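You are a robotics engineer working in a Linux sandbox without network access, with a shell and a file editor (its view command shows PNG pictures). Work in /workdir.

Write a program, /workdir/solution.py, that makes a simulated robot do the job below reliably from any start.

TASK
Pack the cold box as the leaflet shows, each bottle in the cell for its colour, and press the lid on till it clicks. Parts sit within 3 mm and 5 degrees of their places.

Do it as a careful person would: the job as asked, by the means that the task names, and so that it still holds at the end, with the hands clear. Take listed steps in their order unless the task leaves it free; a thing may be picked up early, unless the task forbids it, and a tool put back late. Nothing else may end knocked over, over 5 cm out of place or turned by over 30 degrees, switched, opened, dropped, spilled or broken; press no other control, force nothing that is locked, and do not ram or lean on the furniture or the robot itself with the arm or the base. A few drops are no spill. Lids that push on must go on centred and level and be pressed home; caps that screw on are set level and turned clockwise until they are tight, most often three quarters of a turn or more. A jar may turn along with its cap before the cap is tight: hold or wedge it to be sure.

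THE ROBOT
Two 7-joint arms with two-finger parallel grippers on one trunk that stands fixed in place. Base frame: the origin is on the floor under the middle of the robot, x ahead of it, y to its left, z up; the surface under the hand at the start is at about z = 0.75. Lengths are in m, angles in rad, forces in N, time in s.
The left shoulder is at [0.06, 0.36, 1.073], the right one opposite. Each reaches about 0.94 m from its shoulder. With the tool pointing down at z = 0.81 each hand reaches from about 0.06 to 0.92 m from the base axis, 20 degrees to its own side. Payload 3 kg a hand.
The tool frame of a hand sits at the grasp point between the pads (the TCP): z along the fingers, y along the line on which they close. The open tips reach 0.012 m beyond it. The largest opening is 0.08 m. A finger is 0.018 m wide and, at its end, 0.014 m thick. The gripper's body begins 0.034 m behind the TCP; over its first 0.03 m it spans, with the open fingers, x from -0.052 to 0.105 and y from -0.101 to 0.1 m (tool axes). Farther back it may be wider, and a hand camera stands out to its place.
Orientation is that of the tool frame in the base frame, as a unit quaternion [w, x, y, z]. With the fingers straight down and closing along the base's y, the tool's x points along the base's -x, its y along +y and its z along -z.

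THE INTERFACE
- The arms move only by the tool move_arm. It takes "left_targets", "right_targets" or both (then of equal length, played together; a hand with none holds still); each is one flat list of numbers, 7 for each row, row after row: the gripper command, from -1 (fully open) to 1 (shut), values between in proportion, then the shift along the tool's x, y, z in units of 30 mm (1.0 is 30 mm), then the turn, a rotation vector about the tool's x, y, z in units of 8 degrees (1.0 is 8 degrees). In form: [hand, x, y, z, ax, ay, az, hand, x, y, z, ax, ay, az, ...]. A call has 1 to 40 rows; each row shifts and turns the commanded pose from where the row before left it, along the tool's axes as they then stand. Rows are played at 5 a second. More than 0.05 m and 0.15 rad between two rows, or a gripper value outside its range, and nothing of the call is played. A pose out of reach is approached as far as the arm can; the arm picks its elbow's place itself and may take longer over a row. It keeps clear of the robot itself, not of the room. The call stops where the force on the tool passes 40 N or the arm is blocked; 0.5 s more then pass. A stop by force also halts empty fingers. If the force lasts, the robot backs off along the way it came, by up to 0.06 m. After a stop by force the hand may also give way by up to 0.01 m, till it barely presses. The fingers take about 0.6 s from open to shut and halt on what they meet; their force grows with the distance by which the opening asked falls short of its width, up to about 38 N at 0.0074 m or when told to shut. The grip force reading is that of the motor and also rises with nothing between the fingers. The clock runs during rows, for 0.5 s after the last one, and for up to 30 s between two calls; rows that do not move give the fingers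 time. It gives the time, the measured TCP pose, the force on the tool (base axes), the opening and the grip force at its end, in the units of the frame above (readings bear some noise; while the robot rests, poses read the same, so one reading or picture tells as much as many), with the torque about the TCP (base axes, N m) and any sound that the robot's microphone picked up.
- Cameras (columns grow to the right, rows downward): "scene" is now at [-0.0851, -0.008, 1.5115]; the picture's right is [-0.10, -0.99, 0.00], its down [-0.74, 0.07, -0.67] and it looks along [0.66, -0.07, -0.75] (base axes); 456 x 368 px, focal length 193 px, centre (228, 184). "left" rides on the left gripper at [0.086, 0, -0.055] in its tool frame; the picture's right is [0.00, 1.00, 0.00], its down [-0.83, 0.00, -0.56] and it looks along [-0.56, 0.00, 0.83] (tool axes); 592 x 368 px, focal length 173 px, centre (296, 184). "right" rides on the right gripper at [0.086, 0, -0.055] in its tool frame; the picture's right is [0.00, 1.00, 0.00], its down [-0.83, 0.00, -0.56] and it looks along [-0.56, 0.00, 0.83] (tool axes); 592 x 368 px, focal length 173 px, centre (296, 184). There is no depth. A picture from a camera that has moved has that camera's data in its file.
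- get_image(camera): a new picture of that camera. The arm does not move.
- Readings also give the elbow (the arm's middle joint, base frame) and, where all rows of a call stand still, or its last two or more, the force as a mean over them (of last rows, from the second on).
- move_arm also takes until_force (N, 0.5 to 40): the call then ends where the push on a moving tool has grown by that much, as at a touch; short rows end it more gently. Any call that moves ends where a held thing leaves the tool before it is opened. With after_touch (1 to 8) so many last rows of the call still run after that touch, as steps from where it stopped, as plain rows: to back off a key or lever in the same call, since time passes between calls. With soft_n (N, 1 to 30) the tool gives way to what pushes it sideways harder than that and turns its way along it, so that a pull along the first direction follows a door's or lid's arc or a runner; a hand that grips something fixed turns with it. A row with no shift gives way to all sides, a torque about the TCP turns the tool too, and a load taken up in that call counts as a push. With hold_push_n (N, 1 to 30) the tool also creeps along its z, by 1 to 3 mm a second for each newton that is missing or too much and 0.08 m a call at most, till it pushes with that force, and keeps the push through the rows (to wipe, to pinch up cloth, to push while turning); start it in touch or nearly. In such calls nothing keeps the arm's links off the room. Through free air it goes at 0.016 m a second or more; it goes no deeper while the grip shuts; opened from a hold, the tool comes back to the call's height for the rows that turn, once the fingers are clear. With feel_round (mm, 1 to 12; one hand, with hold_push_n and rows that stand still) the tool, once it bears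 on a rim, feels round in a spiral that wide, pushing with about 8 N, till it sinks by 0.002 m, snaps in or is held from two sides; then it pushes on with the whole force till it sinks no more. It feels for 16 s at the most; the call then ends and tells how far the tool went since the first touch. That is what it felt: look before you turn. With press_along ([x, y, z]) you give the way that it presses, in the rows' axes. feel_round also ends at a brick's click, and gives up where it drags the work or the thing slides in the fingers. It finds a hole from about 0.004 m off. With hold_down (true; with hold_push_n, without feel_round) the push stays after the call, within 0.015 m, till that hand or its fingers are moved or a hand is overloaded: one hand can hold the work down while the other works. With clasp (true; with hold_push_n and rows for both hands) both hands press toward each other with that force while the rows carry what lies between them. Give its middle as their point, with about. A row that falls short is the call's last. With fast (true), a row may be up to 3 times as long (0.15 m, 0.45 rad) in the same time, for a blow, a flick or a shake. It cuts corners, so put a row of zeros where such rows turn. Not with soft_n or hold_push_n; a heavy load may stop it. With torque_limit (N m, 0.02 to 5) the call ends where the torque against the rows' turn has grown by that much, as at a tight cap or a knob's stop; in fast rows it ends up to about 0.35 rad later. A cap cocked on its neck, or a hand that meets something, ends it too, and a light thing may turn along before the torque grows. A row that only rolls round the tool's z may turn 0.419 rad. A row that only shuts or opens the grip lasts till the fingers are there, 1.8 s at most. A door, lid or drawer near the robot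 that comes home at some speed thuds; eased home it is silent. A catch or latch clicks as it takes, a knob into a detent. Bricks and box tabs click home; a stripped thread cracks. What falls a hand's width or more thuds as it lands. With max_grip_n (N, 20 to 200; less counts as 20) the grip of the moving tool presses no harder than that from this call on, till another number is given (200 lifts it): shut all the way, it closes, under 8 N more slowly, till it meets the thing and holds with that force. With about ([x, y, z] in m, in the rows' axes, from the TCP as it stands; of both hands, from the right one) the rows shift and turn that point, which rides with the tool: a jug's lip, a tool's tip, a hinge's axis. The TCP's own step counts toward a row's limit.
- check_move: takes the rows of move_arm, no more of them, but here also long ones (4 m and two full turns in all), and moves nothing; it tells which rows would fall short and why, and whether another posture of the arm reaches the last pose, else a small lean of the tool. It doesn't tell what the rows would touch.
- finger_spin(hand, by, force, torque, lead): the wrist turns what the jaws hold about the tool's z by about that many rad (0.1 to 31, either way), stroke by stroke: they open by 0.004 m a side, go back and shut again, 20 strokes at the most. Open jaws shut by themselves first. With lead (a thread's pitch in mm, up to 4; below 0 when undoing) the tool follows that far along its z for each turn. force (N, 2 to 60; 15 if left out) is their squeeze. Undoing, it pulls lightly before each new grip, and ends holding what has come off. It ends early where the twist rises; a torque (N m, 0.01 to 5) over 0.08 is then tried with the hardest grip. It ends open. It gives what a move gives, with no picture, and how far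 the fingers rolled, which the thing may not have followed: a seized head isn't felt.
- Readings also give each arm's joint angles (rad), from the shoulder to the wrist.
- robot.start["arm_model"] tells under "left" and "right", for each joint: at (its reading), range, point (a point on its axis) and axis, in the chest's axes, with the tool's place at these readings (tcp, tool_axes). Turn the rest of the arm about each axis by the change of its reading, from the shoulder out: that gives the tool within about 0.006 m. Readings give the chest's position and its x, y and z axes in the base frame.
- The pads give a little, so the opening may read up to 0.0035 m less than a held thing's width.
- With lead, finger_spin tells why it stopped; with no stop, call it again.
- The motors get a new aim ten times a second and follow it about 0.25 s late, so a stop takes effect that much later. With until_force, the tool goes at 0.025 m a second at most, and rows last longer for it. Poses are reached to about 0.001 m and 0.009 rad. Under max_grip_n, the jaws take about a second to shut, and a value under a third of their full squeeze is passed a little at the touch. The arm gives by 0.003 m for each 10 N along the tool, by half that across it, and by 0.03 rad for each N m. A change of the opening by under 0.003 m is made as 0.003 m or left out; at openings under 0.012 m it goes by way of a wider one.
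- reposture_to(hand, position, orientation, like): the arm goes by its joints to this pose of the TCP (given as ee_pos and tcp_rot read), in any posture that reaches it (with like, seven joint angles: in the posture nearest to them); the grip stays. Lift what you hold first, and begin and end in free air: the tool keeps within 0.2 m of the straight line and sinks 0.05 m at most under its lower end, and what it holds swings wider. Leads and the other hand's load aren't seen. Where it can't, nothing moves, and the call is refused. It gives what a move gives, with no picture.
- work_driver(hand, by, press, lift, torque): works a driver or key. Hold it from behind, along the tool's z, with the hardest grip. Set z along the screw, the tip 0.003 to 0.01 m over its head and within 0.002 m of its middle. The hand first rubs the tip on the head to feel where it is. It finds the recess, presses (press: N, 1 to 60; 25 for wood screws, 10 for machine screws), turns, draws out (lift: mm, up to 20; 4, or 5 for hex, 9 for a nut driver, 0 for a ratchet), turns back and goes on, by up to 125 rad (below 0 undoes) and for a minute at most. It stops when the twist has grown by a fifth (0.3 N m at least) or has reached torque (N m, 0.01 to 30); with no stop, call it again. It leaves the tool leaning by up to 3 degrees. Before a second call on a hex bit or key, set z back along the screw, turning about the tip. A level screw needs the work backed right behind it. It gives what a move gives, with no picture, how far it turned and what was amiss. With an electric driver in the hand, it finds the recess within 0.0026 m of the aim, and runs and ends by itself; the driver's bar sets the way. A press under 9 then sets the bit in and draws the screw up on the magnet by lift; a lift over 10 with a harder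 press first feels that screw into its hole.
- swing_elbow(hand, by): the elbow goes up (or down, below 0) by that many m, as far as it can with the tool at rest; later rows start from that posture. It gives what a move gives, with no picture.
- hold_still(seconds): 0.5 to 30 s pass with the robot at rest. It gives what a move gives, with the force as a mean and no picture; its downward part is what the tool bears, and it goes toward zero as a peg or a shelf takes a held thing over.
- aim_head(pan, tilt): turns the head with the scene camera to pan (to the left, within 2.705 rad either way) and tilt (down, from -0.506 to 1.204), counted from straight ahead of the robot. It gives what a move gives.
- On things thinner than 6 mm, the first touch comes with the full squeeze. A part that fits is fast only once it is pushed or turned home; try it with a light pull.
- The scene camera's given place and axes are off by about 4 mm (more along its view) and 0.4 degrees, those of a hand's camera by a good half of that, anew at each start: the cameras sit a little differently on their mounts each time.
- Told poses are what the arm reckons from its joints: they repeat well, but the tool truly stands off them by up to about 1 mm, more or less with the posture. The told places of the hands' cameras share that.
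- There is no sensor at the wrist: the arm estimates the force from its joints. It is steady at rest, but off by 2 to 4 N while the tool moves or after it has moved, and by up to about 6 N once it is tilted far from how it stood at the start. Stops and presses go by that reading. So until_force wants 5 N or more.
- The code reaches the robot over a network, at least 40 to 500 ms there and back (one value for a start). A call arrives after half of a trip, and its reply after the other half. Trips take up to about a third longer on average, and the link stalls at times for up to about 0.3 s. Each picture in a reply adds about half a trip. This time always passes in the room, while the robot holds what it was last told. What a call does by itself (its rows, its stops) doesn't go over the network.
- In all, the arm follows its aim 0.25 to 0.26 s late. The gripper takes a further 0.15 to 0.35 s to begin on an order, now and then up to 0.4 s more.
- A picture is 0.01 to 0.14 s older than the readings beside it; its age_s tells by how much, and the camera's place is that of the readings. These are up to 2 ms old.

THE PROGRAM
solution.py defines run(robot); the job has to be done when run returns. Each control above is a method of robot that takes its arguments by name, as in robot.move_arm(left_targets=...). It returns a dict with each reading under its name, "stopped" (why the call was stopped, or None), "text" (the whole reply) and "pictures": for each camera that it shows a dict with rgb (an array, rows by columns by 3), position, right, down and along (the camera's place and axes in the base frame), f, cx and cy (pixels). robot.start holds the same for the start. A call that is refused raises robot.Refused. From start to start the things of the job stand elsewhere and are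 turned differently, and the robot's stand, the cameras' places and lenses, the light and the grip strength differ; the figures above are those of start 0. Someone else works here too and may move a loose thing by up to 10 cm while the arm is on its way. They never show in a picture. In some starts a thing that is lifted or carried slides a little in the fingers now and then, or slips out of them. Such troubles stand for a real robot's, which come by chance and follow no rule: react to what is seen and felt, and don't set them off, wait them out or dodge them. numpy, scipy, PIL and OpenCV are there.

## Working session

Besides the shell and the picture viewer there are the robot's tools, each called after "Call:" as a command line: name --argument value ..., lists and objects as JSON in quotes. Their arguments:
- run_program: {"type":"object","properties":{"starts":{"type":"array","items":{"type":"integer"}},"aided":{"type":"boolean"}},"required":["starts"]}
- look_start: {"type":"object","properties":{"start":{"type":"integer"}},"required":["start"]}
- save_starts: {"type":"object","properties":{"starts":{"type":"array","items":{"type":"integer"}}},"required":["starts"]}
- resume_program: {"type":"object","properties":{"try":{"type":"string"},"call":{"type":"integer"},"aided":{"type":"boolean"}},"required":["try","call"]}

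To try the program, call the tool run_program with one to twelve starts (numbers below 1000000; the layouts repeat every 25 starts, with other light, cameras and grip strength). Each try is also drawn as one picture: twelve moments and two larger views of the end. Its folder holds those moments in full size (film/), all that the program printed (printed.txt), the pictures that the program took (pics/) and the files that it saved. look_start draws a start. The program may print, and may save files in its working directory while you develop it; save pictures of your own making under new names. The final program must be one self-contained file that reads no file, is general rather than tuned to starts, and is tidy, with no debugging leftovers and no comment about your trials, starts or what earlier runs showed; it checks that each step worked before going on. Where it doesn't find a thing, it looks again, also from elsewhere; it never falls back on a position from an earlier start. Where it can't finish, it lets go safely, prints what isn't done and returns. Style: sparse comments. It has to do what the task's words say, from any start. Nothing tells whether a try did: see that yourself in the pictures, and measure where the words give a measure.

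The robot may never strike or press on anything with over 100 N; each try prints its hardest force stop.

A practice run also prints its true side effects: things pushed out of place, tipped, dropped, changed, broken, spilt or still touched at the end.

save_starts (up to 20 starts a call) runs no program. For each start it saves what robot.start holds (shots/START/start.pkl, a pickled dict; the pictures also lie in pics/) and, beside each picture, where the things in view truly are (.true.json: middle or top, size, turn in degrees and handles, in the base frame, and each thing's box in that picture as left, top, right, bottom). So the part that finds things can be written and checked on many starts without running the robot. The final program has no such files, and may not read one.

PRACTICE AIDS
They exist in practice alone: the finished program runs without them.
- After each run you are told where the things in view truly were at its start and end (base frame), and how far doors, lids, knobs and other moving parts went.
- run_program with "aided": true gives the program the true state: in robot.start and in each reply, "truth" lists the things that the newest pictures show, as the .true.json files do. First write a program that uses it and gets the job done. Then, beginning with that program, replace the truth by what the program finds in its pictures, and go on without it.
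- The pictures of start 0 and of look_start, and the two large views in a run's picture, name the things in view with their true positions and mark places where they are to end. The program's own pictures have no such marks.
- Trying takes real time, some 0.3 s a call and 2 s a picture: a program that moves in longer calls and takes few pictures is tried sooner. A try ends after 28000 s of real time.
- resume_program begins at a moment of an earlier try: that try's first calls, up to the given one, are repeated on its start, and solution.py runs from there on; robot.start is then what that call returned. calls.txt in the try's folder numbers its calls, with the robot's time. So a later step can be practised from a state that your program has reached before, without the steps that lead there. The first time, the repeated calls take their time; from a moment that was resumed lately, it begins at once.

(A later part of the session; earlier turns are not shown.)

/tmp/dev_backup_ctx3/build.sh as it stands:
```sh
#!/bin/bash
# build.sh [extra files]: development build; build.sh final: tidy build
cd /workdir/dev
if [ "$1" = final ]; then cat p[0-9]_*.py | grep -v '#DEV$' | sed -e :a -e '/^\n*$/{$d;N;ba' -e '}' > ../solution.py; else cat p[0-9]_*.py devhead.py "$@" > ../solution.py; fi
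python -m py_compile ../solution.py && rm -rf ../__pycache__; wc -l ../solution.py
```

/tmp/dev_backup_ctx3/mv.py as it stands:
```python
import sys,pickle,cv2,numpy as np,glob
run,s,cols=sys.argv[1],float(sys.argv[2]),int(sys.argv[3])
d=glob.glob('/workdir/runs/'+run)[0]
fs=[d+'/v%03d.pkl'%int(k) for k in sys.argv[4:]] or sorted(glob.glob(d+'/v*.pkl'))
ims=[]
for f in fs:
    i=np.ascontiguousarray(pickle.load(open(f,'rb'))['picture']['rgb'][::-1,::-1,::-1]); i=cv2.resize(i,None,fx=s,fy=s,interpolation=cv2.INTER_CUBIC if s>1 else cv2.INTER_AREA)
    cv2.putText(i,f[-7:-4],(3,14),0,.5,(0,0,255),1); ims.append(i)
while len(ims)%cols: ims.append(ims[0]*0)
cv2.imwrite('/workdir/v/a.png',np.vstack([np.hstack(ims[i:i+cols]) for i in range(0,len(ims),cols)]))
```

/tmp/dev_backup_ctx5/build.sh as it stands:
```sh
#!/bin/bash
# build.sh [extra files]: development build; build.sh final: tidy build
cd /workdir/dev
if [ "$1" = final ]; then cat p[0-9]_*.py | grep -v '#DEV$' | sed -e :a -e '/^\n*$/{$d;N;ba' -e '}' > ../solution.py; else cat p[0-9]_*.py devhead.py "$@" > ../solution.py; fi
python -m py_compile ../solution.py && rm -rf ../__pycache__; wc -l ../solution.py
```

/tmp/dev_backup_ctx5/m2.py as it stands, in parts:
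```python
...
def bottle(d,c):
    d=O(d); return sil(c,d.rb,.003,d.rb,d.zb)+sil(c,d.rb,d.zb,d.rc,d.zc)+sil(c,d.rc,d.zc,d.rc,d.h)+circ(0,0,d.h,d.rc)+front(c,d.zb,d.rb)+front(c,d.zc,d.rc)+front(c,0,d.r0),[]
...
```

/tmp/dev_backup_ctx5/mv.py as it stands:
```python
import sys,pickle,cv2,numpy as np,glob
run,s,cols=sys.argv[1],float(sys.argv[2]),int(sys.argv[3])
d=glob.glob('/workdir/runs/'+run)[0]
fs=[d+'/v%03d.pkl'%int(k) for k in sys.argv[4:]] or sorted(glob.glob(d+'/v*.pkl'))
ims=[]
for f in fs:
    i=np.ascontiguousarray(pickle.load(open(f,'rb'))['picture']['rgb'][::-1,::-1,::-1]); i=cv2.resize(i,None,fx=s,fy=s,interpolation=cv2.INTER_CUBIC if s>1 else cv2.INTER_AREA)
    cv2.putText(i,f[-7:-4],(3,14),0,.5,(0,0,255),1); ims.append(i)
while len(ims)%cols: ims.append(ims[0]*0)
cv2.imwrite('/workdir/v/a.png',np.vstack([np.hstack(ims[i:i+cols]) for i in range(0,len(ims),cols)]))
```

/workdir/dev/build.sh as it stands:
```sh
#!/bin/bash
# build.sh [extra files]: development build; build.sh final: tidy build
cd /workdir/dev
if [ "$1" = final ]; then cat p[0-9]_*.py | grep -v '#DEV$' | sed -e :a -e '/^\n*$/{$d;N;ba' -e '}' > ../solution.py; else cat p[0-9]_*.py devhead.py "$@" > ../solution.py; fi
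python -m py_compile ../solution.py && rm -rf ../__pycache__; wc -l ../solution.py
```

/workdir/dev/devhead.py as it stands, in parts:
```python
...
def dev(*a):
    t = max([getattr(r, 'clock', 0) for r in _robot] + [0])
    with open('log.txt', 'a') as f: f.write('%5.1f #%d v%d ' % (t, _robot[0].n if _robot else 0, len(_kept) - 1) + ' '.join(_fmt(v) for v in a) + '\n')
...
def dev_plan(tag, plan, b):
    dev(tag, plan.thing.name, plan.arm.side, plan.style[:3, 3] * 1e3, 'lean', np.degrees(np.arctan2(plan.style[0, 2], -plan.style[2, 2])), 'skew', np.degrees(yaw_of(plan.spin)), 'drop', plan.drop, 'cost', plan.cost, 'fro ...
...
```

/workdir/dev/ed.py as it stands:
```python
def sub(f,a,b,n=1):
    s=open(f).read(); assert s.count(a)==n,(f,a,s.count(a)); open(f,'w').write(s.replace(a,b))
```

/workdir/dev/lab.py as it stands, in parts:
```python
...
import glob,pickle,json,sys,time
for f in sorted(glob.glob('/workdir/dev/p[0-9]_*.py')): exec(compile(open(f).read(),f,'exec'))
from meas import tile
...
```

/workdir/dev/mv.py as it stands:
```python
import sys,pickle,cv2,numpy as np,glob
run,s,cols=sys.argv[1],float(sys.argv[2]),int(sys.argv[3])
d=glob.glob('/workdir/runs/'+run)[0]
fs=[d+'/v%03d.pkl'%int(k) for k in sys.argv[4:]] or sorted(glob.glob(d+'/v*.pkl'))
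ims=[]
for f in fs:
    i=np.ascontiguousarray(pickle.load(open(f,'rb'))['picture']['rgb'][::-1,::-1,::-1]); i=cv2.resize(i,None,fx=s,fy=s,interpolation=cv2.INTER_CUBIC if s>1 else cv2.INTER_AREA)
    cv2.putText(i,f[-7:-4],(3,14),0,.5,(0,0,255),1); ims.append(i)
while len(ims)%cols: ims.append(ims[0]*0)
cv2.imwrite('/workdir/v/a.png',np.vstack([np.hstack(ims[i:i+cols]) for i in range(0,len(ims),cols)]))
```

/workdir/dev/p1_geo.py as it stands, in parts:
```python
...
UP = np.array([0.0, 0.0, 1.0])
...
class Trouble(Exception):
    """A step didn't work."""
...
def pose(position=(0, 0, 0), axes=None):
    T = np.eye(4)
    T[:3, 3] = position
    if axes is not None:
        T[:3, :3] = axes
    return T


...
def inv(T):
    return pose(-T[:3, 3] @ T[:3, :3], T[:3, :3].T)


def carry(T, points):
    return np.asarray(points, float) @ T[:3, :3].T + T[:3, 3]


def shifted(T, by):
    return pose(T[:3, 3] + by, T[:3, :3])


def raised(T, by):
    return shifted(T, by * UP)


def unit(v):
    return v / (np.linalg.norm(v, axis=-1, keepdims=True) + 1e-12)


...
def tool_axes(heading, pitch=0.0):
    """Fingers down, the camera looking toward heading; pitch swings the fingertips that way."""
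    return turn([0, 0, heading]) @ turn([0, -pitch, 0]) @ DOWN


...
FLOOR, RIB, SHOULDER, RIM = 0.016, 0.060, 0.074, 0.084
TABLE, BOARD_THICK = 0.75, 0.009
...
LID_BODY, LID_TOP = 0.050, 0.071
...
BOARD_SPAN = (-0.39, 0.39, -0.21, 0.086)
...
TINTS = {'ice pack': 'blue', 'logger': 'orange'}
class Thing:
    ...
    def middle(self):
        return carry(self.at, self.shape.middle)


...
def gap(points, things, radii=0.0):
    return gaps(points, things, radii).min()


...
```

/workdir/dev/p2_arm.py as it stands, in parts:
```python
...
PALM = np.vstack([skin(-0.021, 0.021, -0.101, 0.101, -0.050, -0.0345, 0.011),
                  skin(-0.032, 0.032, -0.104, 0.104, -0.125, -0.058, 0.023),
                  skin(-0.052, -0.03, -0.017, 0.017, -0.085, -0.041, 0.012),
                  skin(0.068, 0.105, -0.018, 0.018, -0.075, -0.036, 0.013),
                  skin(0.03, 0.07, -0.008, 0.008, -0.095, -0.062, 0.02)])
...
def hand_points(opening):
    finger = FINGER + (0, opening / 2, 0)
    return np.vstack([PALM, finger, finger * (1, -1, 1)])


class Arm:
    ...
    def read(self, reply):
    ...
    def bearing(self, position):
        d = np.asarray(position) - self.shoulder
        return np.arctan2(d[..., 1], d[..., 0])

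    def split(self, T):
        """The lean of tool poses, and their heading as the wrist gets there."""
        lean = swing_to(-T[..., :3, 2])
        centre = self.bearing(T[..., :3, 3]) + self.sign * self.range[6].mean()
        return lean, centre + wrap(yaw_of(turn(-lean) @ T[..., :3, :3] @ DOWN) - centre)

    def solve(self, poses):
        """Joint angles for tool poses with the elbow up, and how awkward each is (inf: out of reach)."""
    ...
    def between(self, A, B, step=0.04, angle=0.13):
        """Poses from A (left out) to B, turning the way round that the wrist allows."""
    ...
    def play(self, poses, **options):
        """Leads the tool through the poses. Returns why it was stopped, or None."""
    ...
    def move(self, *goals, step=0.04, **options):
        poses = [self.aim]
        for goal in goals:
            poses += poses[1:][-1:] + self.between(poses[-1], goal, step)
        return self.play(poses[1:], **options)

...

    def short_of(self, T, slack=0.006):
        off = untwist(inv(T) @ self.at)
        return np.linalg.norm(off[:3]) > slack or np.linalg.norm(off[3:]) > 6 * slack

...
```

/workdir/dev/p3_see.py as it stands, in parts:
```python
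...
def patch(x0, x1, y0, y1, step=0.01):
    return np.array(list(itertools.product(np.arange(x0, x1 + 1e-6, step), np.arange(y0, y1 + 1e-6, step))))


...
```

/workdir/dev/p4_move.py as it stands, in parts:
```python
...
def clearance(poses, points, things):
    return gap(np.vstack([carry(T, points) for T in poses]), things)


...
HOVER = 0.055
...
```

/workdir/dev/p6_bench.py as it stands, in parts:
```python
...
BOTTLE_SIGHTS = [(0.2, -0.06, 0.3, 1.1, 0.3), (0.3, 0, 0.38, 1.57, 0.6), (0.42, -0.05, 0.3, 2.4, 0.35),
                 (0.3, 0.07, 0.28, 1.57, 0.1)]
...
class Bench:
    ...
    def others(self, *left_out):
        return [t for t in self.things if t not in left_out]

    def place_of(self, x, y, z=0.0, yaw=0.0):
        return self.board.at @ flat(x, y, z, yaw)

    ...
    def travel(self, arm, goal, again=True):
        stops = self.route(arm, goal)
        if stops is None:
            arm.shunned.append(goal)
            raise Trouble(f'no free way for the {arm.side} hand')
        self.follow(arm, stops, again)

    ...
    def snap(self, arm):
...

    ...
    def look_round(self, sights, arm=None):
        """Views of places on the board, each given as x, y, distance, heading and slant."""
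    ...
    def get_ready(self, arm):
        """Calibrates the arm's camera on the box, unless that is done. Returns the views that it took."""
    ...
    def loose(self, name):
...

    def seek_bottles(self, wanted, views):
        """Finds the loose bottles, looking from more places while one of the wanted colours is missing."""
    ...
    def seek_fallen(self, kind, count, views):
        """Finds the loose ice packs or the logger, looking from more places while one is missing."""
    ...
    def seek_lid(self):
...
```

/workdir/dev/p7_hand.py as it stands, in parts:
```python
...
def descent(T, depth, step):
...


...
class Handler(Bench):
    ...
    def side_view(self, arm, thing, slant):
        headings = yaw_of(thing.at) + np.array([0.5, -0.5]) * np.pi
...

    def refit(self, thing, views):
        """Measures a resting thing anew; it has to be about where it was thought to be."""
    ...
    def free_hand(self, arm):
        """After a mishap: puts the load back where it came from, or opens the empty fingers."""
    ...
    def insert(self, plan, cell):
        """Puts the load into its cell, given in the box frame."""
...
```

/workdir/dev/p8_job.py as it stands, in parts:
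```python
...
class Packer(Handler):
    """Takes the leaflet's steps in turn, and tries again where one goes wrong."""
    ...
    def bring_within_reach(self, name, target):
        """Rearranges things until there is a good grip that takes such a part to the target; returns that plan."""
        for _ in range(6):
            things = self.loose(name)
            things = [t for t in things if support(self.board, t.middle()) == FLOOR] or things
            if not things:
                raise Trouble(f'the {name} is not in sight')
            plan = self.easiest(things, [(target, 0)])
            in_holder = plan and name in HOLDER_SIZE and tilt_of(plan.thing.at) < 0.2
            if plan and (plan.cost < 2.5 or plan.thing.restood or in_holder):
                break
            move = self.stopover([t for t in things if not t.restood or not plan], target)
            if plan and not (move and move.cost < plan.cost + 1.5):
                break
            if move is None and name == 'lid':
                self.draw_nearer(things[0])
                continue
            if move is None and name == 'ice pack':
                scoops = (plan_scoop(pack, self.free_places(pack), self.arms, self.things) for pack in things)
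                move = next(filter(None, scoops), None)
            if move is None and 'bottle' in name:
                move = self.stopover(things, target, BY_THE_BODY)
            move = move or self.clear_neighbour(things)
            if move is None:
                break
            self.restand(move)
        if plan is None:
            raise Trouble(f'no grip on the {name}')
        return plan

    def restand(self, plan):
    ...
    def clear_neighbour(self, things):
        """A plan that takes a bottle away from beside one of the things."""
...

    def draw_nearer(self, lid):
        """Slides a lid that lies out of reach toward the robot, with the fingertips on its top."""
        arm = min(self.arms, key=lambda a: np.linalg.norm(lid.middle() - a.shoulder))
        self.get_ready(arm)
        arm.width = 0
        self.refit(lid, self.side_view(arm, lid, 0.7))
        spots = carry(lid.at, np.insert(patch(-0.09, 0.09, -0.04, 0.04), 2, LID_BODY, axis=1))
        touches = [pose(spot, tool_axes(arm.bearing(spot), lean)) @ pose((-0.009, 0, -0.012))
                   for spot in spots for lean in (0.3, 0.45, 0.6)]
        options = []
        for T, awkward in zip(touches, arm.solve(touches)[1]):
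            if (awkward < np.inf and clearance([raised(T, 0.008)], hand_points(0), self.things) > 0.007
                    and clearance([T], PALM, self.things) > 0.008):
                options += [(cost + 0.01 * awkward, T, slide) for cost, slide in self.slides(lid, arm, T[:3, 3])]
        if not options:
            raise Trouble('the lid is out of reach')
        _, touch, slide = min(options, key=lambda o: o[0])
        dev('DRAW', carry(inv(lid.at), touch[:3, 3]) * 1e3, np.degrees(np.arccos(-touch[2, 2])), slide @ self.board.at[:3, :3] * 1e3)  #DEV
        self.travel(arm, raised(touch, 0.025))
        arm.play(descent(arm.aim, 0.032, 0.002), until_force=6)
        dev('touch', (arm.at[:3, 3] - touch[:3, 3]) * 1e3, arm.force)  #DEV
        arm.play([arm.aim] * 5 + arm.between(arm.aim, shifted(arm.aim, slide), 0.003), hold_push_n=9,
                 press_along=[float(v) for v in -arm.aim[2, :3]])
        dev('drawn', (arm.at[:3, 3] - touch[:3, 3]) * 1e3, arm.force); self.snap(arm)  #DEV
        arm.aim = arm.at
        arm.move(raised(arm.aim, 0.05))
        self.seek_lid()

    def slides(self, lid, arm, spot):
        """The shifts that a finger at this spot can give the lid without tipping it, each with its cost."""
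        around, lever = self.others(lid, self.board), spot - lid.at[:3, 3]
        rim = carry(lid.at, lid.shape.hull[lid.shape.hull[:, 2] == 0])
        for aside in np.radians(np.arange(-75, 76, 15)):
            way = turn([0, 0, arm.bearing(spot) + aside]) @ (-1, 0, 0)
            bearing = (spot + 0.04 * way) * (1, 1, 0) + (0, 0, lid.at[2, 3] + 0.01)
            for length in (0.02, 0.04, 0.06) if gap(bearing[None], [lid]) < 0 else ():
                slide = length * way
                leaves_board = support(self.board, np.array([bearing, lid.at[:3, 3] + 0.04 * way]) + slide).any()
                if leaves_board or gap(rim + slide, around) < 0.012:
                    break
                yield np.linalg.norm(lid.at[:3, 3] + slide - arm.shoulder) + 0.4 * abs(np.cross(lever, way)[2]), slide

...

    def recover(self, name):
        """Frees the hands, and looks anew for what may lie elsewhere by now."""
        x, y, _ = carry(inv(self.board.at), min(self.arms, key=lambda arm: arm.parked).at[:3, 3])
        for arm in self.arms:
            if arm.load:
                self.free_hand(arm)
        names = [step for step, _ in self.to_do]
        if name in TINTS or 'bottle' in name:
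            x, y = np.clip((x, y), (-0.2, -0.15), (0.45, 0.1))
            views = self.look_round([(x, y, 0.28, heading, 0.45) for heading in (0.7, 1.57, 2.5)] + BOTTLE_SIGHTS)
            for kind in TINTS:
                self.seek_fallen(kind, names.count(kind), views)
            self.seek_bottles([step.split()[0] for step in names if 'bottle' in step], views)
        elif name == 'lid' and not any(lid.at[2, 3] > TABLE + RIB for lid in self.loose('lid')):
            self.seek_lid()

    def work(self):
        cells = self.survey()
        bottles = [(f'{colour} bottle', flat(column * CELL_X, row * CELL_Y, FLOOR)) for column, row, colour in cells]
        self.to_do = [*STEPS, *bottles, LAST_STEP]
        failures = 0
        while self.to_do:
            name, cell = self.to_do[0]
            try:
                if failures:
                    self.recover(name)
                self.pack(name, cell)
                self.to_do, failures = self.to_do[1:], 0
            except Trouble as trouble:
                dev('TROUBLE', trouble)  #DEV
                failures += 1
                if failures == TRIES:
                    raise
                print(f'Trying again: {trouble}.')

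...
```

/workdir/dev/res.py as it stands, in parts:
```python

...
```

```bash
cd /workdir/dev; mkdir -p ../keep/v056; cp p[0-9]_*.py ../keep/v056/; cat > /tmp/e.py <<'E'
import sys; sys.path.insert(0,'/workdir/dev')
from ed import sub
f='p8_job.py'
sub(f,'''            move = move or self.clear_neighbour(things)
            if move is None:
                break
            self.restand(move)
''','''            move = move or self.clear_neighbour(things)
            if move:
                self.restand(move)
            elif not ('bottle' in name and any(self.roll_clear(bottle) for bottle in things)):
                break
''',1)
s=open(f).read()
a=s.index('    def draw_nearer'); b=s.index('    def slides')
s=s[:a]+'''    def touches(self, arm, spots, heading, leans):
        """The tool poses in which the edge of the shut fingertips can be set on one of the spots, with their costs."""
        poses = [pose(spot, tool_axes(heading, lean)) @ pose((-0.009, 0, -0.012)) for spot in spots for lean in leans]
        return [(cost, T) for T, cost in zip(poses, arm.solve(poses)[1])
                if cost < np.inf and clearance([raised(T, 0.008)], hand_points(0), self.things) > 0.002
                and clearance([T], PALM, self.things) > 0.008]

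    def stroke(self, arm, touch, slide, step):
        """Sets the shut fingertips on a thing and draws them along, pressing lightly."""
        self.travel(arm, raised(touch, 0.025))
        arm.play(descent(arm.aim, 0.032, 0.002), until_force=6)
        dev('touch', (arm.at[:3, 3] - touch[:3, 3]) * 1e3, arm.force); self.snap(arm)  #DEV
        arm.play([arm.aim] * 5 + arm.between(arm.aim, shifted(arm.aim, slide), step), hold_push_n=9,
                 press_along=[float(v) for v in -arm.aim[2, :3]])
        dev('drawn', (arm.at[:3, 3] - touch[:3, 3]) * 1e3, arm.force); self.snap(arm)  #DEV
        arm.aim = arm.at
        arm.move(raised(arm.aim, 0.05))

    def roll_clear(self, bottle):
        """Rolls a lying bottle a little toward the middle of the board. Tells whether there was a way to."""
        way = unit(np.cross(bottle.at[:3, 2], UP))
        way *= np.sign(way @ (self.place_of(0.25, -0.04)[:3, 3] - bottle.middle()))
        ahead = carry(bottle.at, bottle.shape.hull) + 0.02 * way
        if abs(bottle.at[2, 2]) > 0.3 or gap(ahead, self.others(bottle, self.board)) < 0:
            return False

        def touches(arm):
            spot = carry(bottle.at, (0, 0, 0.038)) + 0.0212 * unit(UP - 0.85 * way)
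            return self.touches(arm, [spot], np.arctan2(-way[1], -way[0]), (0.15, 0.3, 0.45))

        arm = min(self.arms, key=lambda arm: min((cost for cost, _ in touches(arm)), default=np.inf))
        if not touches(arm):
            return False
        self.get_ready(arm)
        arm.width = 0
        self.travel(arm, raised(touches(arm)[0][1], HOVER))
        self.refit(bottle, [self.snap(arm)])
        dev('ROLL', arm.side, carry(inv(self.board.at), bottle.middle()) * 1e3, way @ self.board.at[:3, :3], len(touches(arm)))  #DEV
        for _, touch in touches(arm)[:1]:
            self.stroke(arm, touch, 0.058 * way, 0.0017)
        self.look_again(bottle.name, bottle.middle())
        return True

    def draw_nearer(self, lid):
        """Slides a lid that lies out of reach toward the robot, with the fingertips on its top."""
        arm = min(self.arms, key=lambda a: np.linalg.norm(lid.middle() - a.shoulder))
        self.get_ready(arm)
        arm.width = 0
        self.refit(lid, self.side_view(arm, lid, 0.7))
        spots = carry(lid.at, np.insert(patch(-0.09, 0.09, -0.04, 0.04), 2, LID_BODY, axis=1))
        options = [(cost + 0.01 * awkward, T, slide)
                   for awkward, T in self.touches(arm, spots, arm.bearing(lid.middle()), (0.3, 0.45, 0.6))
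                   if clearance([raised(T, 0.008)], hand_points(0), self.things) > 0.007
                   for cost, slide in self.slides(lid, arm, T[:3, 3])]
        if not options:
            raise Trouble('the lid is out of reach')
        _, touch, slide = min(options, key=lambda o: o[0])
        dev('DRAW', carry(inv(lid.at), touch[:3, 3]) * 1e3, np.degrees(np.arccos(-touch[2, 2])), slide @ self.board.at[:3, :3] * 1e3)  #DEV
        self.stroke(arm, touch, slide, 0.003)
        self.seek_lid()

'''+s[b:]
a=s.index('    def recover'); b=s.index('    def work')
s=s[:a]+'''    def recover(self, name):
        """Frees the hands after a mishap, and looks where things are by now."""
        spot = min(self.arms, key=lambda arm: arm.parked).at[:3, 3]
        for arm in self.arms:
            if arm.load:
                self.free_hand(arm)
        self.look_again(name, spot)

    def look_again(self, name, spot):
        """Looks anew for a part that was last near the spot, and for what it may have knocked."""
        names = [step for step, _ in self.to_do]
        if name in TINTS or 'bottle' in name:
            x, y = np.clip(carry(inv(self.board.at), spot)[:2], (-0.2, -0.15), (0.45, 0.1))
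            views = self.look_round([(x, y, 0.28, heading, 0.45) for heading in (0.7, 1.57, 2.5)] + BOTTLE_SIGHTS)
            for kind in TINTS:
                self.seek_fallen(kind, names.count(kind), views)
            self.seek_bottles([step.split()[0] for step in names if 'bottle' in step], views)
        elif name == 'lid' and not any(lid.at[2, 3] > TABLE + RIB for lid in self.loose('lid')):
            self.seek_lid()

'''+s[b:]
open(f,'w').write(s)
E
python /tmp/e.py; grep -n "v10[0-3] \|v9[0-9] " ../runs/048_start104/log.txt | cut -c1-170 | head -30;  grep -n "PLAN\|TROUB\|STAGE" ../runs/048_start104/log.txt | cut -c1-150 | sed -n 7,24p; grep -n "v8[0-9] " ../runs/025_start32/log.txt | cut -c1-150 | head -20
```

```text
156:620.4 #296 v92 bottle pink 0.85 0.796 [375.8 -205.9 45.5] 0.243
157:620.4 #296 v92    steady 2.9 0.796 224 90.4
158:620.4 #296 v92    steady 9.73 0.51 79.4 88.9
159:620.4 #296 v92    steady 7.25 0.503 49.9 83.2
160:620.4 #296 v92 bottle green 0.845 0.796 [318.1 123.1 11.2] 90.4
161:620.4 #296 v92    steady 0.498 0.865 277 90.9
162:620.4 #296 v92 bottle green 0.677 0.865 [453.8 -96.5 12.3] 90.9
163:620.4 #296 v92    steady 0.456 0.832 316 90.8
164:620.4 #296 v92 bottle yellow 0.655 0.832 [457.8 -39.1 11.9] 90.8
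165:620.4 #296 v92 STAGE green bottle left [-2.4 0.0 89.7] lean 36 skew 0 drop 0 cost 2.32 from [407.8 -97.1 13.0] tilt 90.9 to [350.0 -55.0 0.0]
166:647.5 #299 v93    steady 1.57 0.832 60.5 92.3
167:647.5 #299 v93    steady 1.79 0.856 62 91.6
168:647.5 #299 v93 refit green bottle [83.2] 126 [-0.4 1.8 0.5 -8.9 23.9 -0.0] 60.5 62 1
169:647.5 #299 v93 TROUBLE no room for the fingers at the green bottle
170:674.6 #314 v100 bottle pink 0.85 0.812 [376.0 -205.7 45.6] 0.423
171:674.6 #314 v100    steady 2.19 0.81 231 90.5
172:674.6 #314 v100 bottle green 0.847 0.81 [318.1 122.5 11.8] 90.5
173:674.6 #314 v100    steady 0.985 0.87 278 90.9
174:674.6 #314 v100 bottle green 0.677 0.87 [453.6 -96.7 12.7] 90.9
175:674.6 #314 v100    steady 0.585 0.818 305 90.8
176:674.6 #314 v100 bottle yellow 0.647 0.818 [457.6 -39.3 12.4] 90.8
177:674.6 #314 v100 STAGE green bottle left [-2.8 0.0 89.3] lean 45 skew 0 drop 0 cost 2.76 from [407.7 -97.2 13.4] tilt 90.9 to [350.0 -55.0 0.0]
178:698.9 #317 v101    steady 0.877 0.7 38.3 89.6
179:698.9 #317 v101    steady 0.926 0.704 39.8 89.6
180:698.9 #317 v101 refit green bottle [70.0] 144 [-0.3 2.6 -0.2 -14.2 -23.1 -0.0] 38.3 39.8 1
181:698.9 #317 v101 TROUBLE no room for the fingers at the green bottle
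68:312.3 #152 v41 PLAN pink bottle left [0.0 0.0 86.5] lean 0 skew 75 drop 0 cost 0.000782 from [264.4 75.5 -0.1] tilt 0.73 to [-50.4 26.1 15.6]
75:337.4 #167 v45 PLAN yellow bottle left [0.0 0.0 86.5] lean 0 skew 90 drop 0 cost 0.0296 from [200.1 41.7 -0.2] tilt 0.315 to [0.9 24.7 15.2]
82:359.7 #182 v49 PLAN green bottle left [0.0 0.0 86.5] lean 36 skew 0 drop 0 cost 2.47 from [412.4 53.0 12.5] tilt 90.5 to [51.3 25.2 15.5]
86:367.4 #184 v50 TROUBLE no room for the fingers at the green bottle
94:386.1 #198 v57 STAGE green bottle left [0.0 0.0 86.5] lean 45 skew 0 drop 0 cost 2.04 from [412.1 53.7 12.4] tilt 90.8 to [350.0 50.0 0.0]
102:419.2 #205 v58 TROUBLE the left hand did not get through (stopped in row 22 (left hand): the held thing left the tool; the commanded pose is now t
112:452.7 #225 v65 STAGE green bottle left [-2.4 0.0 89.7] lean 36 skew 0 drop 0 cost 2.29 from [407.1 -97.1 13.6] tilt 90.9 to [350.0 -55.0 0.0]
116:473.3 #227 v66 TROUBLE no room for the fingers at the green bottle
126:507.8 #248 v76 STAGE green bottle left [-2.4 0.0 89.7] lean 36 skew 0 drop 0 cost 2.32 from [408.1 -97.0 13.0] tilt 90.7 to [350.0 -55.0 0.0]
135:533.2 #255 v77 TROUBLE no room for the fingers at the green bottle
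151:575.2 #278 v84 STAGE green bottle left [-2.8 0.0 89.3] lean 45 skew 0 drop 0 cost 2.77 from [407.8 -97.2 12.9] tilt 90.7 to [350.0 -55.0 0.0]
155:595.8 #281 v85 TROUBLE no room for the fingers at the green bottle
165:620.4 #296 v92 STAGE green bottle left [-2.4 0.0 89.7] lean 36 skew 0 drop 0 cost 2.32 from [407.8 -97.1 13.0] tilt 90.9 to [350.0 -55.0 0.0]
169:647.5 #299 v93 TROUBLE no room for the fingers at the green bottle
177:674.6 #314 v100 STAGE green bottle left [-2.8 0.0 89.3] lean 45 skew 0 drop 0 cost 2.76 from [407.7 -97.2 13.4] tilt 90.9 to [350.0 -55.0 0.0]
181:698.9 #317 v101 TROUBLE no room for the fingers at the green bottle
191:731.0 #333 v108 STAGE green bottle left [-2.4 0.0 89.7] lean 36 skew 0 drop 0 cost 2.32 from [407.7 -97.2 13.1] tilt 90.8 to [350.0 -55.0 0.0]
195:751.9 #336 v109 TROUBLE no room for the fingers at the green bottle
131:506.4 #272 v80 STRAIGHTENED right [-5.9 -5.2 -0.1 25.8 -0.1 10.8 0.1]
132:509.6 #274 v81 bottle pink 0.779 0.873 [167.8 -196.4 45.6] 0.16
133:509.6 #274 v81    steady 3.94 0.685 109 94.7
134:509.6 #274 v81    steady 2.44 0.566 76.1 92.5
135:509.6 #274 v81    steady 1.58 0.839 169 90.2
136:509.6 #274 v81 bottle green 0.538 0.839 [264.4 141.9 10.7] 90.2
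137:509.6 #274 v81 TROUBLE no grip on the green bottle
138:524.5 #282 v85 bottle pink 0.782 0.858 [168.3 -196.2 45.8] 0.626
139:524.5 #282 v85    steady 0.523 0.844 170 90.1
140:524.5 #282 v85 bottle green 0.547 0.844 [264.3 141.1 11.7] 90.1
141:524.5 #282 v85 TROUBLE no grip on the green bottle
142:524.5 #282 v85 FAILED no grip on the green bottle
```

```bash
cd /workdir/dev; cat > x.py <<'E'
RUN, K, STEPS_MORE = '025_start32', 85, 1
E
./build.sh res.py x.py
```

```text
2371 ../solution.py
```

Call:
resume_program --try "025_start32" --call 282

```text
start 32: the program ran to its end; ended at 1637 s after 707 calls; force stops 0; side effects: none; picture: runs/057_start32/film.png
truly, at the start (base frame, m): long divider middle [0.672, 0.077, 0.787], turned -135.0 degrees; short divider middle [0.679, 0.163, 0.787], turned -135.0 degrees; short divider middle [0.587, 0.071, 0.787], turned -135.0 degrees; ice pack middle [0.469, -0.094, 0.802], turned -135.0 degrees; ice pack middle [0.412, -0.151, 0.802], turned -135.0 degrees; pink yoghurt bottle middle [0.612, -0.278, 0.805], turned 122.0 degrees; yellow yoghurt bottle middle [0.587, -0.014, 0.805], turned 33.0 degrees; green yoghurt bottle middle [0.568, -0.122, 0.805], turned -29.0 degrees; yellow yoghurt bottle middle [0.46, -0.436, 0.796], turned -153.0 degrees; green yoghurt bottle middle [0.546, -0.317, 0.805], turned -102.0 degrees; pink yoghurt bottle middle [0.482, -0.012, 0.805], turned 46.0 degrees; temperature logger middle [0.54, -0.037, 0.803], turned -135.0 degrees; cold box lid middle [0.931, 0.252, 0.795], turned -20.0 degrees; cold box leaflet middle [0.67, -0.46, 0.883], turned -136.0 degrees; cold box middle [0.739, -0.032, 0.801], turned -135.0 degrees; packing board middle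 [0.695, 0.012, 0.767], turned -135.0 degrees
truly, at the end (base frame, m): long divider middle [0.731, -0.013, 0.803], turned -139.0 degrees; short divider middle [0.712, -0.03, 0.803], turned 131.0 degrees; short divider middle [0.75, 0.003, 0.803], turned 144.0 degrees; ice pack middle [0.65, -0.084, 0.818], turned -139.0 degrees; ice pack middle [0.812, 0.055, 0.818], turned -139.0 degrees; pink yoghurt bottle middle [0.787, 0.004, 0.821], turned 44.0 degrees; yellow yoghurt bottle middle [0.756, -0.03, 0.821], turned 14.0 degrees; green yoghurt bottle middle [0.711, -0.067, 0.821], turned -33.0 degrees; yellow yoghurt bottle middle [0.751, 0.04, 0.821], turned 11.0 degrees; green yoghurt bottle middle [0.599, 0.007, 0.805], turned -96.0 degrees; pink yoghurt bottle middle [0.474, 0.018, 0.805], turned 43.0 degrees; temperature logger middle [0.648, -0.05, 0.819], turned -125.0 degrees; cold box lid middle [0.941, 0.252, 0.795], turned -24.0 degrees; cold box leaflet middle [0.67, -0.46, 0.883], turned -136.0 degrees
Trying again: the green bottle did not come up.
Trying again: the green bottle does not go in.
Trying again: the green bottle does not go in.
Trying again: the green bottle does not go in.
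Trying again: the green bottle does not go in.
Trying again: the green bottle does not go in.
Trying again: the green bottle does not go in.
Trying again: the green bottle does not go in.
Trying again: the green bottle does not go in.
Stopped: the green bottle does not go in. Not done: green bottle, pink bottle, lid.
```

```bash
cd /workdir/runs/057_start32; grep -v "steady\|hop" log.txt | head -70 | cut -c1-200
```

```text
  0.0 #0 v-1 read [-1.0 4.0] [9.8 9.7 9.8]
  0.0 #0 v-1 read [0.0 2.0] [9.3 9.4 8.5]
543.5 #1 v-1 KEY right joints allow a turn about the tool's z of [1.571, -5.411]
543.5 #2 v0 refit green bottle [81.0] 134 [-1.3 1.3 0.1 16.6 23.4 -0.0] 59.5 60 0.978
543.5 #2 v0 ROLL right [264.0 140.6 12.0] [-0.2 -1.0 0.0] 3
548.2 #4 v0 touch [0.7 -0.5 -0.8] [1.2 -1.2 0.2]
556.9 #6 v1 drawn [-24.9 42.0 -27.7] [7.8 -13.8 13.1]
578.2 #23 v9 bottle green 0.8 0.853 [266.0 124.8 12.0] 90.1
578.2 #23 v9 bottle pink 0.727 0.888 [160.6 -208.2 45.6] 0.29
600.3 #25 v10 refit green bottle [75.5] 133 [-0.3 0.8 0.0 19.2 32.4 -0.0] 54.7 54.8 0.974
600.3 #25 v10 ROLL right [265.7 124.0 12.3] [-0.3 -1.0 0.0] 3
605.3 #27 v10 touch [-0.1 -0.1 -7.7] [1.0 -2.2 0.5]
614.0 #29 v11 drawn [-24.5 42.2 -33.6] [9.1 -16.4 9.4]
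634.3 #46 v19 bottle pink 0.708 0.874 [150.6 -223.9 43.1] 0.807
634.3 #46 v19 bottle green 0.63 0.865 [256.2 69.7 12.3] 90.7
634.3 #46 v19 STAGE green bottle right [-6.7 0.0 88.7] lean 72 skew 0 drop 0.004 cost 4.94 from [301.9 64.8 12.9] tilt 90.7 to [315.0 -20.0 -0.0]
651.9 #48 v20 refit green bottle [84.6] 134 [-0.7 -0.5 0.5 -6.1 36.5 0.0] 54.8 55.6 1
657.8 #51 v20 shut 28.8 34.4 [-6.8 1.2 89.0]
666.1 #54 v21 gauge 0.716 140 [-2.1 -0.6 -0.5 -6.2 -25.4 -0.2] 54.2 far 57 [-2.3 -0.6 -0.5 -6.7 -29.6 -0.2] 28.8
671.6 #56 v21 set 0.502 [0.3 -1.4 0.7]
674.6 #58 v21 PLAN green bottle left [0.0 0.0 86.5] lean 0 skew -165 drop 0 cost 0.00841 from [315.0 -20.0 -0.0] tilt 0.0342 to [-0.6 -25.7 16.0]
687.0 #60 v21 KEY left joints allow a turn about the tool's z of [3.84, -2.443]
687.0 #61 v22 refit green bottle [83.2] 108 [-0.6 -2.4 -0.3 -3.4 0.9 -0.0] 49.8 50 1
692.9 #64 v22 shut 29 34.2 [-0.6 -0.6 86.9]
694.3 #65 v22 STOP stopped in row 4 (left hand): the held thing left the tool; the commanded pose is now the measured one
694.3 #65 v22 TROUBLE the green bottle did not come up
724.4 #84 v29 bottle green 0.816 0.832 [314.5 -23.1 45.4] 0.276
724.4 #84 v29 bottle pink 0.756 0.624 [145.6 -225.1 39.6] 0.614
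724.4 #84 v29 PLAN green bottle left [0.0 0.0 86.5] lean 0 skew 75 drop 0 cost 0.00843 from [314.5 -23.3 -0.6] tilt 0.276 to [-0.6 -25.7 16.0]
733.1 #87 v30 refit green bottle [84.1] 108 [0.1 -0.6 -0.2 -0.6 1.6 0.0] 50.9 49.8 1
738.2 #90 v30 shut 29.1 33.8 [-0.1 -0.2 86.2]
743.4 #93 v31 gauge 0.84 104 [1.2 0.0 0.4 -3.3 27.1 -0.0] 51.6 far 53.2 [1.8 0.1 0.0 -3.4 31.4 -0.0] 29.1
744.5 #95 v32 gauge 0.838 104 [1.3 0.0 0.3 -3.1 28.6 -0.1] 51.8 far 52.8 [2.0 0.0 -0.1 -2.9 32.6 -0.1] 29.1
746.8 #97 v32 down [-0.8 0.5 66.3] [-0.4 1.0 -1.5] True
747.7 #100 v34 gauge 0.785 105 [0.8 0.0 0.6 -1.1 29.8 0.1] 47.4 far 48 [1.3 0.0 0.4 -0.8 33.1 0.0] 29.1
755.2 #103 v34 down [0.8 1.2 66.0] [-2.7 1.1 0.4] True
756.1 #106 v36 gauge 0.819 106 [1.2 0.2 0.5 -1.9 48.4 0.1] 49.4 far 50.4 [1.7 0.2 0.2 -1.8 52.1 0.1] 29.1
766.1 #110 v36 down [-0.8 0.9 56.5] [0.9 0.7 0.6] True
767.2 #113 v38 gauge 0.686 114 [-2.6 0.1 1.9 3.6 67.6 -0.1] 36.3 far 47.3 [2.0 0.5 0.3 -0.3 121.1 0.0] 29.1
774.8 #116 v38 down [2.4 0.7 58.2] [-0.6 0.0 2.8] True
775.6 #119 v40 gauge 0.398 104 [-2.9 0.1 -0.1 -4.6 -7.8 0.1] 6.72 far 44.5 [0.9 0.3 0.8 1.6 209.6 0.1] 29.1
785.7 #123 v40 down [-0.2 1.3 56.3] [-0.4 0.4 0.6] True
786.8 #126 v42 gauge 0.736 120 [1.0 -0.1 0.4 0.7 80.1 -0.1] 43.3 far 48 [1.9 -0.1 0.1 0.8 88.2 0.0] 29.1
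796.6 #130 v42 down [-1.0 0.6 55.5] [-0.5 0.3 1.4] True
797.7 #132 v43 TROUBLE the green bottle does not go in
805.2 #137 v44 set 1.76 [0.6 0.9 -1.6]
816.6 #144 v44 STRAIGHTENED left [-5.9 -5.2 -0.1 25.8 -0.0 10.8 0.1]
835.4 #158 v51 bottle green 0.761 0.861 [73.5 -126.9 45.6] 0.434
835.4 #158 v51 bottle pink 0.705 0.448 [151.9 -223.4 36.6] 0.543
835.4 #158 v51 PLAN green bottle right [0.0 0.0 86.5] lean 0 skew 165 drop 0 cost 0.00714 from [73.5 -126.5 -0.4] tilt 0.434 to [-0.6 -25.7 16.0]
840.5 #160 v52 refit green bottle [84.1] 106 [0.5 0.6 -0.2 7.4 -3.4 -0.0] 47.8 47.4 1
845.6 #163 v52 shut 29 34 [0.1 -0.2 86.7]
849.5 #166 v53 gauge 0.737 115 [0.3 0.3 1.5 6.5 23.9 0.0] 43.4 far 44.2 [0.1 0.3 1.6 6.7 23.3 0.0] 29
850.5 #168 v54 gauge 0.76 115 [0.6 0.2 1.3 6.2 24.6 0.0] 43.9 far 44.2 [0.8 0.2 1.2 5.7 26.4 -0.0] 29
853.0 #170 v54 down [-1.0 1.2 64.1] [-1.8 0.2 0.8] True
853.9 #173 v56 gauge 0.793 115 [0.5 0.2 1.4 6.1 25.1 0.1] 50.1 far 50.8 [0.5 0.2 1.4 6.3 25.5 0.1] 29
863.9 #177 v56 down [-1.3 2.3 57.0] [-2.3 0.2 2.1] True
864.9 #180 v58 gauge 0.698 118 [0.2 0.3 1.7 7.9 72.0 -0.1] 35.9 far 38.6 [0.2 0.3 1.7 8.2 73.2 -0.1] 29
874.7 #184 v58 down [-0.5 1.3 56.2] [-0.6 -0.4 2.0] True
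875.6 #187 v60 gauge 0.575 121 [-1.5 0.1 1.5 -4.4 31.2 0.0] 27.2 far 45.3 [1.0 0.2 1.5 10.6 137.9 -0.1] 29.1
885.4 #191 v60 down [0.4 0.2 57.6] [0.8 -1.6 2.6] True
886.4 #194 v62 gauge 0.741 127 [-0.4 -0.2 0.3 0.9 75.2 -0.0] 44.1 far 45.9 [-0.4 -0.2 0.3 1.0 76.4 0.0] 29
896.6 #198 v62 down [-0.4 2.4 57.8] [-2.7 -0.4 0.9] True
897.6 #201 v64 gauge 0.545 132 [-1.7 -0.6 -0.2 2.8 46.5 -0.2] 21 far 45.7 [0.1 -0.3 0.4 -1.9 143.0 0.0] 29
907.5 #205 v64 down [-1.7 2.7 56.7] [-1.5 -1.0 1.7] True
908.7 #207 v65 TROUBLE the green bottle does not go in
916.2 #212 v66 set 2.6 [0.0 -0.5 1.1]
936.8 #228 v73 bottle green 0.817 0.869 [71.3 -126.2 45.4] 0.323
936.8 #228 v73 bottle pink 0.707 0.44 [151.9 -223.3 36.4] 0.455
936.8 #228 v73 PLAN green bottle right [0.0 0.0 86.5] lean 0 skew 165 drop 0 cost 0.00712 from [71.3 -126.0 -0.6] tilt 0.323 to [-0.6 -25.7 16.0]
```

```bash
cd /workdir/runs; grep -H "not where it was" 0[2-5]*/printed.txt | sed 's/.printed.txt:Trying again//' | sort | uniq -c; cd ../dev; python mv.py 057_start32 1 2 0 1 10 11; ls ../runs/057_start32/pics | head -20
```

```text
      1 021_start29/printed.txt:Stopped: the lid is not where it was. Not done: lid.
      5 021_start29: the lid is not where it was.
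      1 025_start33/printed.txt:Stopped: the ice pack is not where it was. Not done: ice pack, logger, pink bottle, yellow bottle, green bottle, yellow bottle, green bottle, pink bottle, lid.
      5 025_start33: the ice pack is not where it was.
      1 025_start36/printed.txt:Stopped: the ice pack is not where it was. Not done: ice pack, logger, pink bottle, yellow bottle, green bottle, yellow bottle, green bottle, pink bottle, lid.
      5 025_start36: the ice pack is not where it was.
      1 036_start54: the pink bottle is not where it was.
      2 036_start61: the lid is not where it was.
      1 056_start131: the lid is not where it was.
1005_right.json
1005_right.png
1007_right.json
1007_right.png
1010_right.json
1010_right.png
1012_right.json
1012_right.png
1017_right.json
1017_right.png
1019_right.json
1019_right.png
1022_right.json
1022_right.png
1024_right.json
1024_right.png
1030_right.json
1030_right.png
1032_right.json
1032_right.png
```

View /workdir/v/a.png

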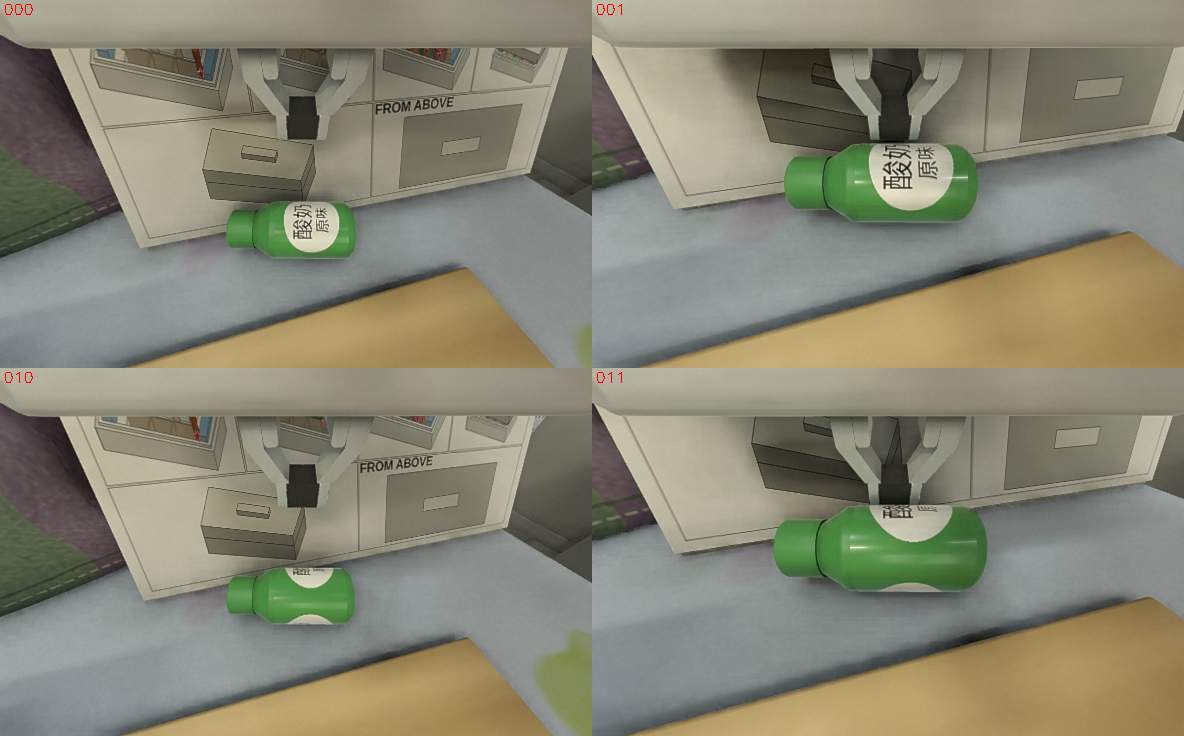

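```bash
cd /workdir/runs; grep -n "lid" 056_start131/log.txt | cut -c1-200
```

```text
23: 47.0 #28 v12 lid 0.959 [-269.2 -62.4 1.2] 90.1
123:565.1 #273 v70 STAGE lid left [-28.0 0.0 68.0] lean 30 skew 0 drop 0 cost 4.07 from [-269.2 -62.4 1.2] tilt 0.391 to [315.0 15.0 0.0]
124:582.2 #278 v72 refit lid [40.9 23.2] 611 [-1.2 6.1 0.7 -7.1 9.2 12.4] -32.4 64.3 1
125:582.2 #278 v72 TROUBLE the lid is not where it was
126:587.1 #282 v74 lid 0.941 [-305.9 -94.2 0.1] 89.8
127:587.1 #282 v74 STAGE lid left [-28.0 0.0 68.0] lean 30 skew 0 drop 0 cost 4.1 from [-305.9 -94.2 0.1] tilt 0.373 to [315.0 15.0 0.0]
128:598.8 #286 v76 refit lid [85.1 90.9] 619 [0.7 0.2 0.6 -4.2 -3.7 -1.3] 327 329 1
131:619.8 #296 v77 PLAN lid right [0.0 0.0 68.0] lean 0 skew 180 drop 0 cost 0.269 from [315.0 15.0 0.0] tilt 0.0303 to [-0.9 -0.5 74.2]
132:636.6 #303 v80 refit lid [93.8 92.5] 542 [-1.2 -0.8 1.0 3.7 -0.9 0.1] 326 327 1
142:683.7 #327 v85 check lid 0.959 480 [-0.7 0.1 0.2 -0.5 -2.2 -3.1] [0.3 0.3 0.3 1.3 1.1 0.9] 1
```

```bash
cd /workdir/dev; cat > /tmp/e.py <<'E'
f='p8_job.py'
s=open(f).read()
a=s.index('    def touches'); b=s.index('    def slides')
s=s[:a]+'''    def touches(self, arm, spots, heading, leans, room):
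        """The tool poses that set the edge of the shut fingertips on one of the spots, each with its cost."""
        poses = [pose(spot, tool_axes(heading, lean)) @ pose((-0.009, 0, -0.012)) for spot in spots for lean in leans]
        return [(cost, T) for T, cost in zip(poses, arm.solve(poses)[1])
                if cost < np.inf and clearance([raised(T, 0.008)], hand_points(0), self.things) > room
                and clearance([T], PALM, self.things) > 0.008]

    def roll_clear(self, bottle):
        """Rolls a bottle that lies behind the board up onto it. Tells whether there was a way to."""
        way = unit(np.cross(bottle.at[:3, 2], UP))
        way *= -np.sign(way @ self.board.at[:3, 1])
        behind = carry(inv(self.board.at), bottle.middle())[1] - BOARD_SPAN[3]

        def touches(arm):
            spot = carry(bottle.at, (0, 0, 0.038)) + 0.0212 * unit(UP - 1.5 * way)
            return self.touches(arm, [spot], np.arctan2(-way[1], -way[0]), (0.1, 0.25, 0.4), 0.001)

        arm = min(self.arms, key=lambda arm: min((cost for cost, _ in touches(arm)), default=np.inf))
        if behind < 0 or abs(bottle.at[2, 2]) > 0.3 or not touches(arm):
            return False
        self.get_ready(arm)
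        arm.width = 0
        self.travel(arm, raised(touches(arm)[0][1], HOVER))
        self.refit(bottle, [self.snap(arm)])
        dev('ROLL', arm.side, carry(inv(self.board.at), bottle.middle()) * 1e3, way @ self.board.at[:3, :3], len(touches(arm)))  #DEV
        for _, touch in touches(arm)[:1]:
            arm.move(raised(touch, 0.015))
            arm.play(descent(arm.aim, 0.015, 0.003) + arm.between(touch, shifted(touch, behind * way), 0.002), until_force=6)
            dev('touch', (arm.at[:3, 3] - touch[:3, 3]) @ self.board.at[:3, :3] * 1e3, arm.force); self.snap(arm)  #DEV
            arm.press(unit(1.5 * way - UP), 5, 0.036 * unit(way + 0.9 * UP), 0.0015)
            dev('drawn', (arm.at[:3, 3] - touch[:3, 3]) @ self.board.at[:3, :3] * 1e3, arm.force); self.snap(arm)  #DEV
            arm.move(raised(arm.aim, 0.05))
            self.snap(arm)  #DEV
        self.look_again(bottle.name, bottle.middle())
        return True

    def draw_nearer(self, lid):
        """Slides a lid that lies out of reach toward the robot, with the fingertips on its top."""
        arm = min(self.arms, key=lambda a: np.linalg.norm(lid.middle() - a.shoulder))
        self.get_ready(arm)
        arm.width = 0
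        self.refit(lid, self.side_view(arm, lid, 0.7))
        spots = carry(lid.at, np.insert(patch(-0.09, 0.09, -0.04, 0.04), 2, LID_BODY, axis=1))
        options = [(cost + 0.01 * awkward, T, slide)
                   for awkward, T in self.touches(arm, spots, arm.bearing(lid.middle()), (0.3, 0.45, 0.6), 0.007)
                   for cost, slide in self.slides(lid, arm, T[:3, 3])]
        if not options:
            raise Trouble('the lid is out of reach')
        _, touch, slide = min(options, key=lambda o: o[0])
        dev('DRAW', carry(inv(lid.at), touch[:3, 3]) * 1e3, np.degrees(np.arccos(-touch[2, 2])), slide @ self.board.at[:3, :3] * 1e3)  #DEV
        self.travel(arm, raised(touch, 0.025))
        arm.play(descent(arm.aim, 0.032, 0.002), until_force=6)
        arm.press(-UP, 9, slide, 0.003)
        dev('drawn', (arm.at[:3, 3] - touch[:3, 3]) * 1e3, arm.force); self.snap(arm)  #DEV
        arm.move(raised(arm.aim, 0.05))
        self.seek_lid()

'''+s[b:]
s=s.replace("any(self.roll_clear(bottle) for bottle in things)","any(map(self.roll_clear, things))")
open(f,'w').write(s)
import sys; sys.path.insert(0,'/workdir/dev')
from ed import sub
sub('p2_arm.py','''    def short_of(self''','''    def press(self, way, force, shift, step):
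        """Keeps up a push in one direction while the tool is shifted."""
        self.play([self.aim] * 5 + self.between(self.aim, shifted(self.aim, shift), step), hold_push_n=force,
                  press_along=(way @ self.aim[:3, :3]).tolist())
        self.aim = self.at

    def short_of(self''',1)
E
python /tmp/e.py; cat > x.py <<'E'
RUN, K, STEPS_MORE = '025_start32', 85, 1
TRIES = 1
_rs = Packer.restand
def _rs2(self, plan):
    dev_plan('WOULD STAGE', plan, self); raise SystemExit
Packer.restand = _rs2
E
./build.sh res.py x.py
```

```text
2378 ../solution.py
```

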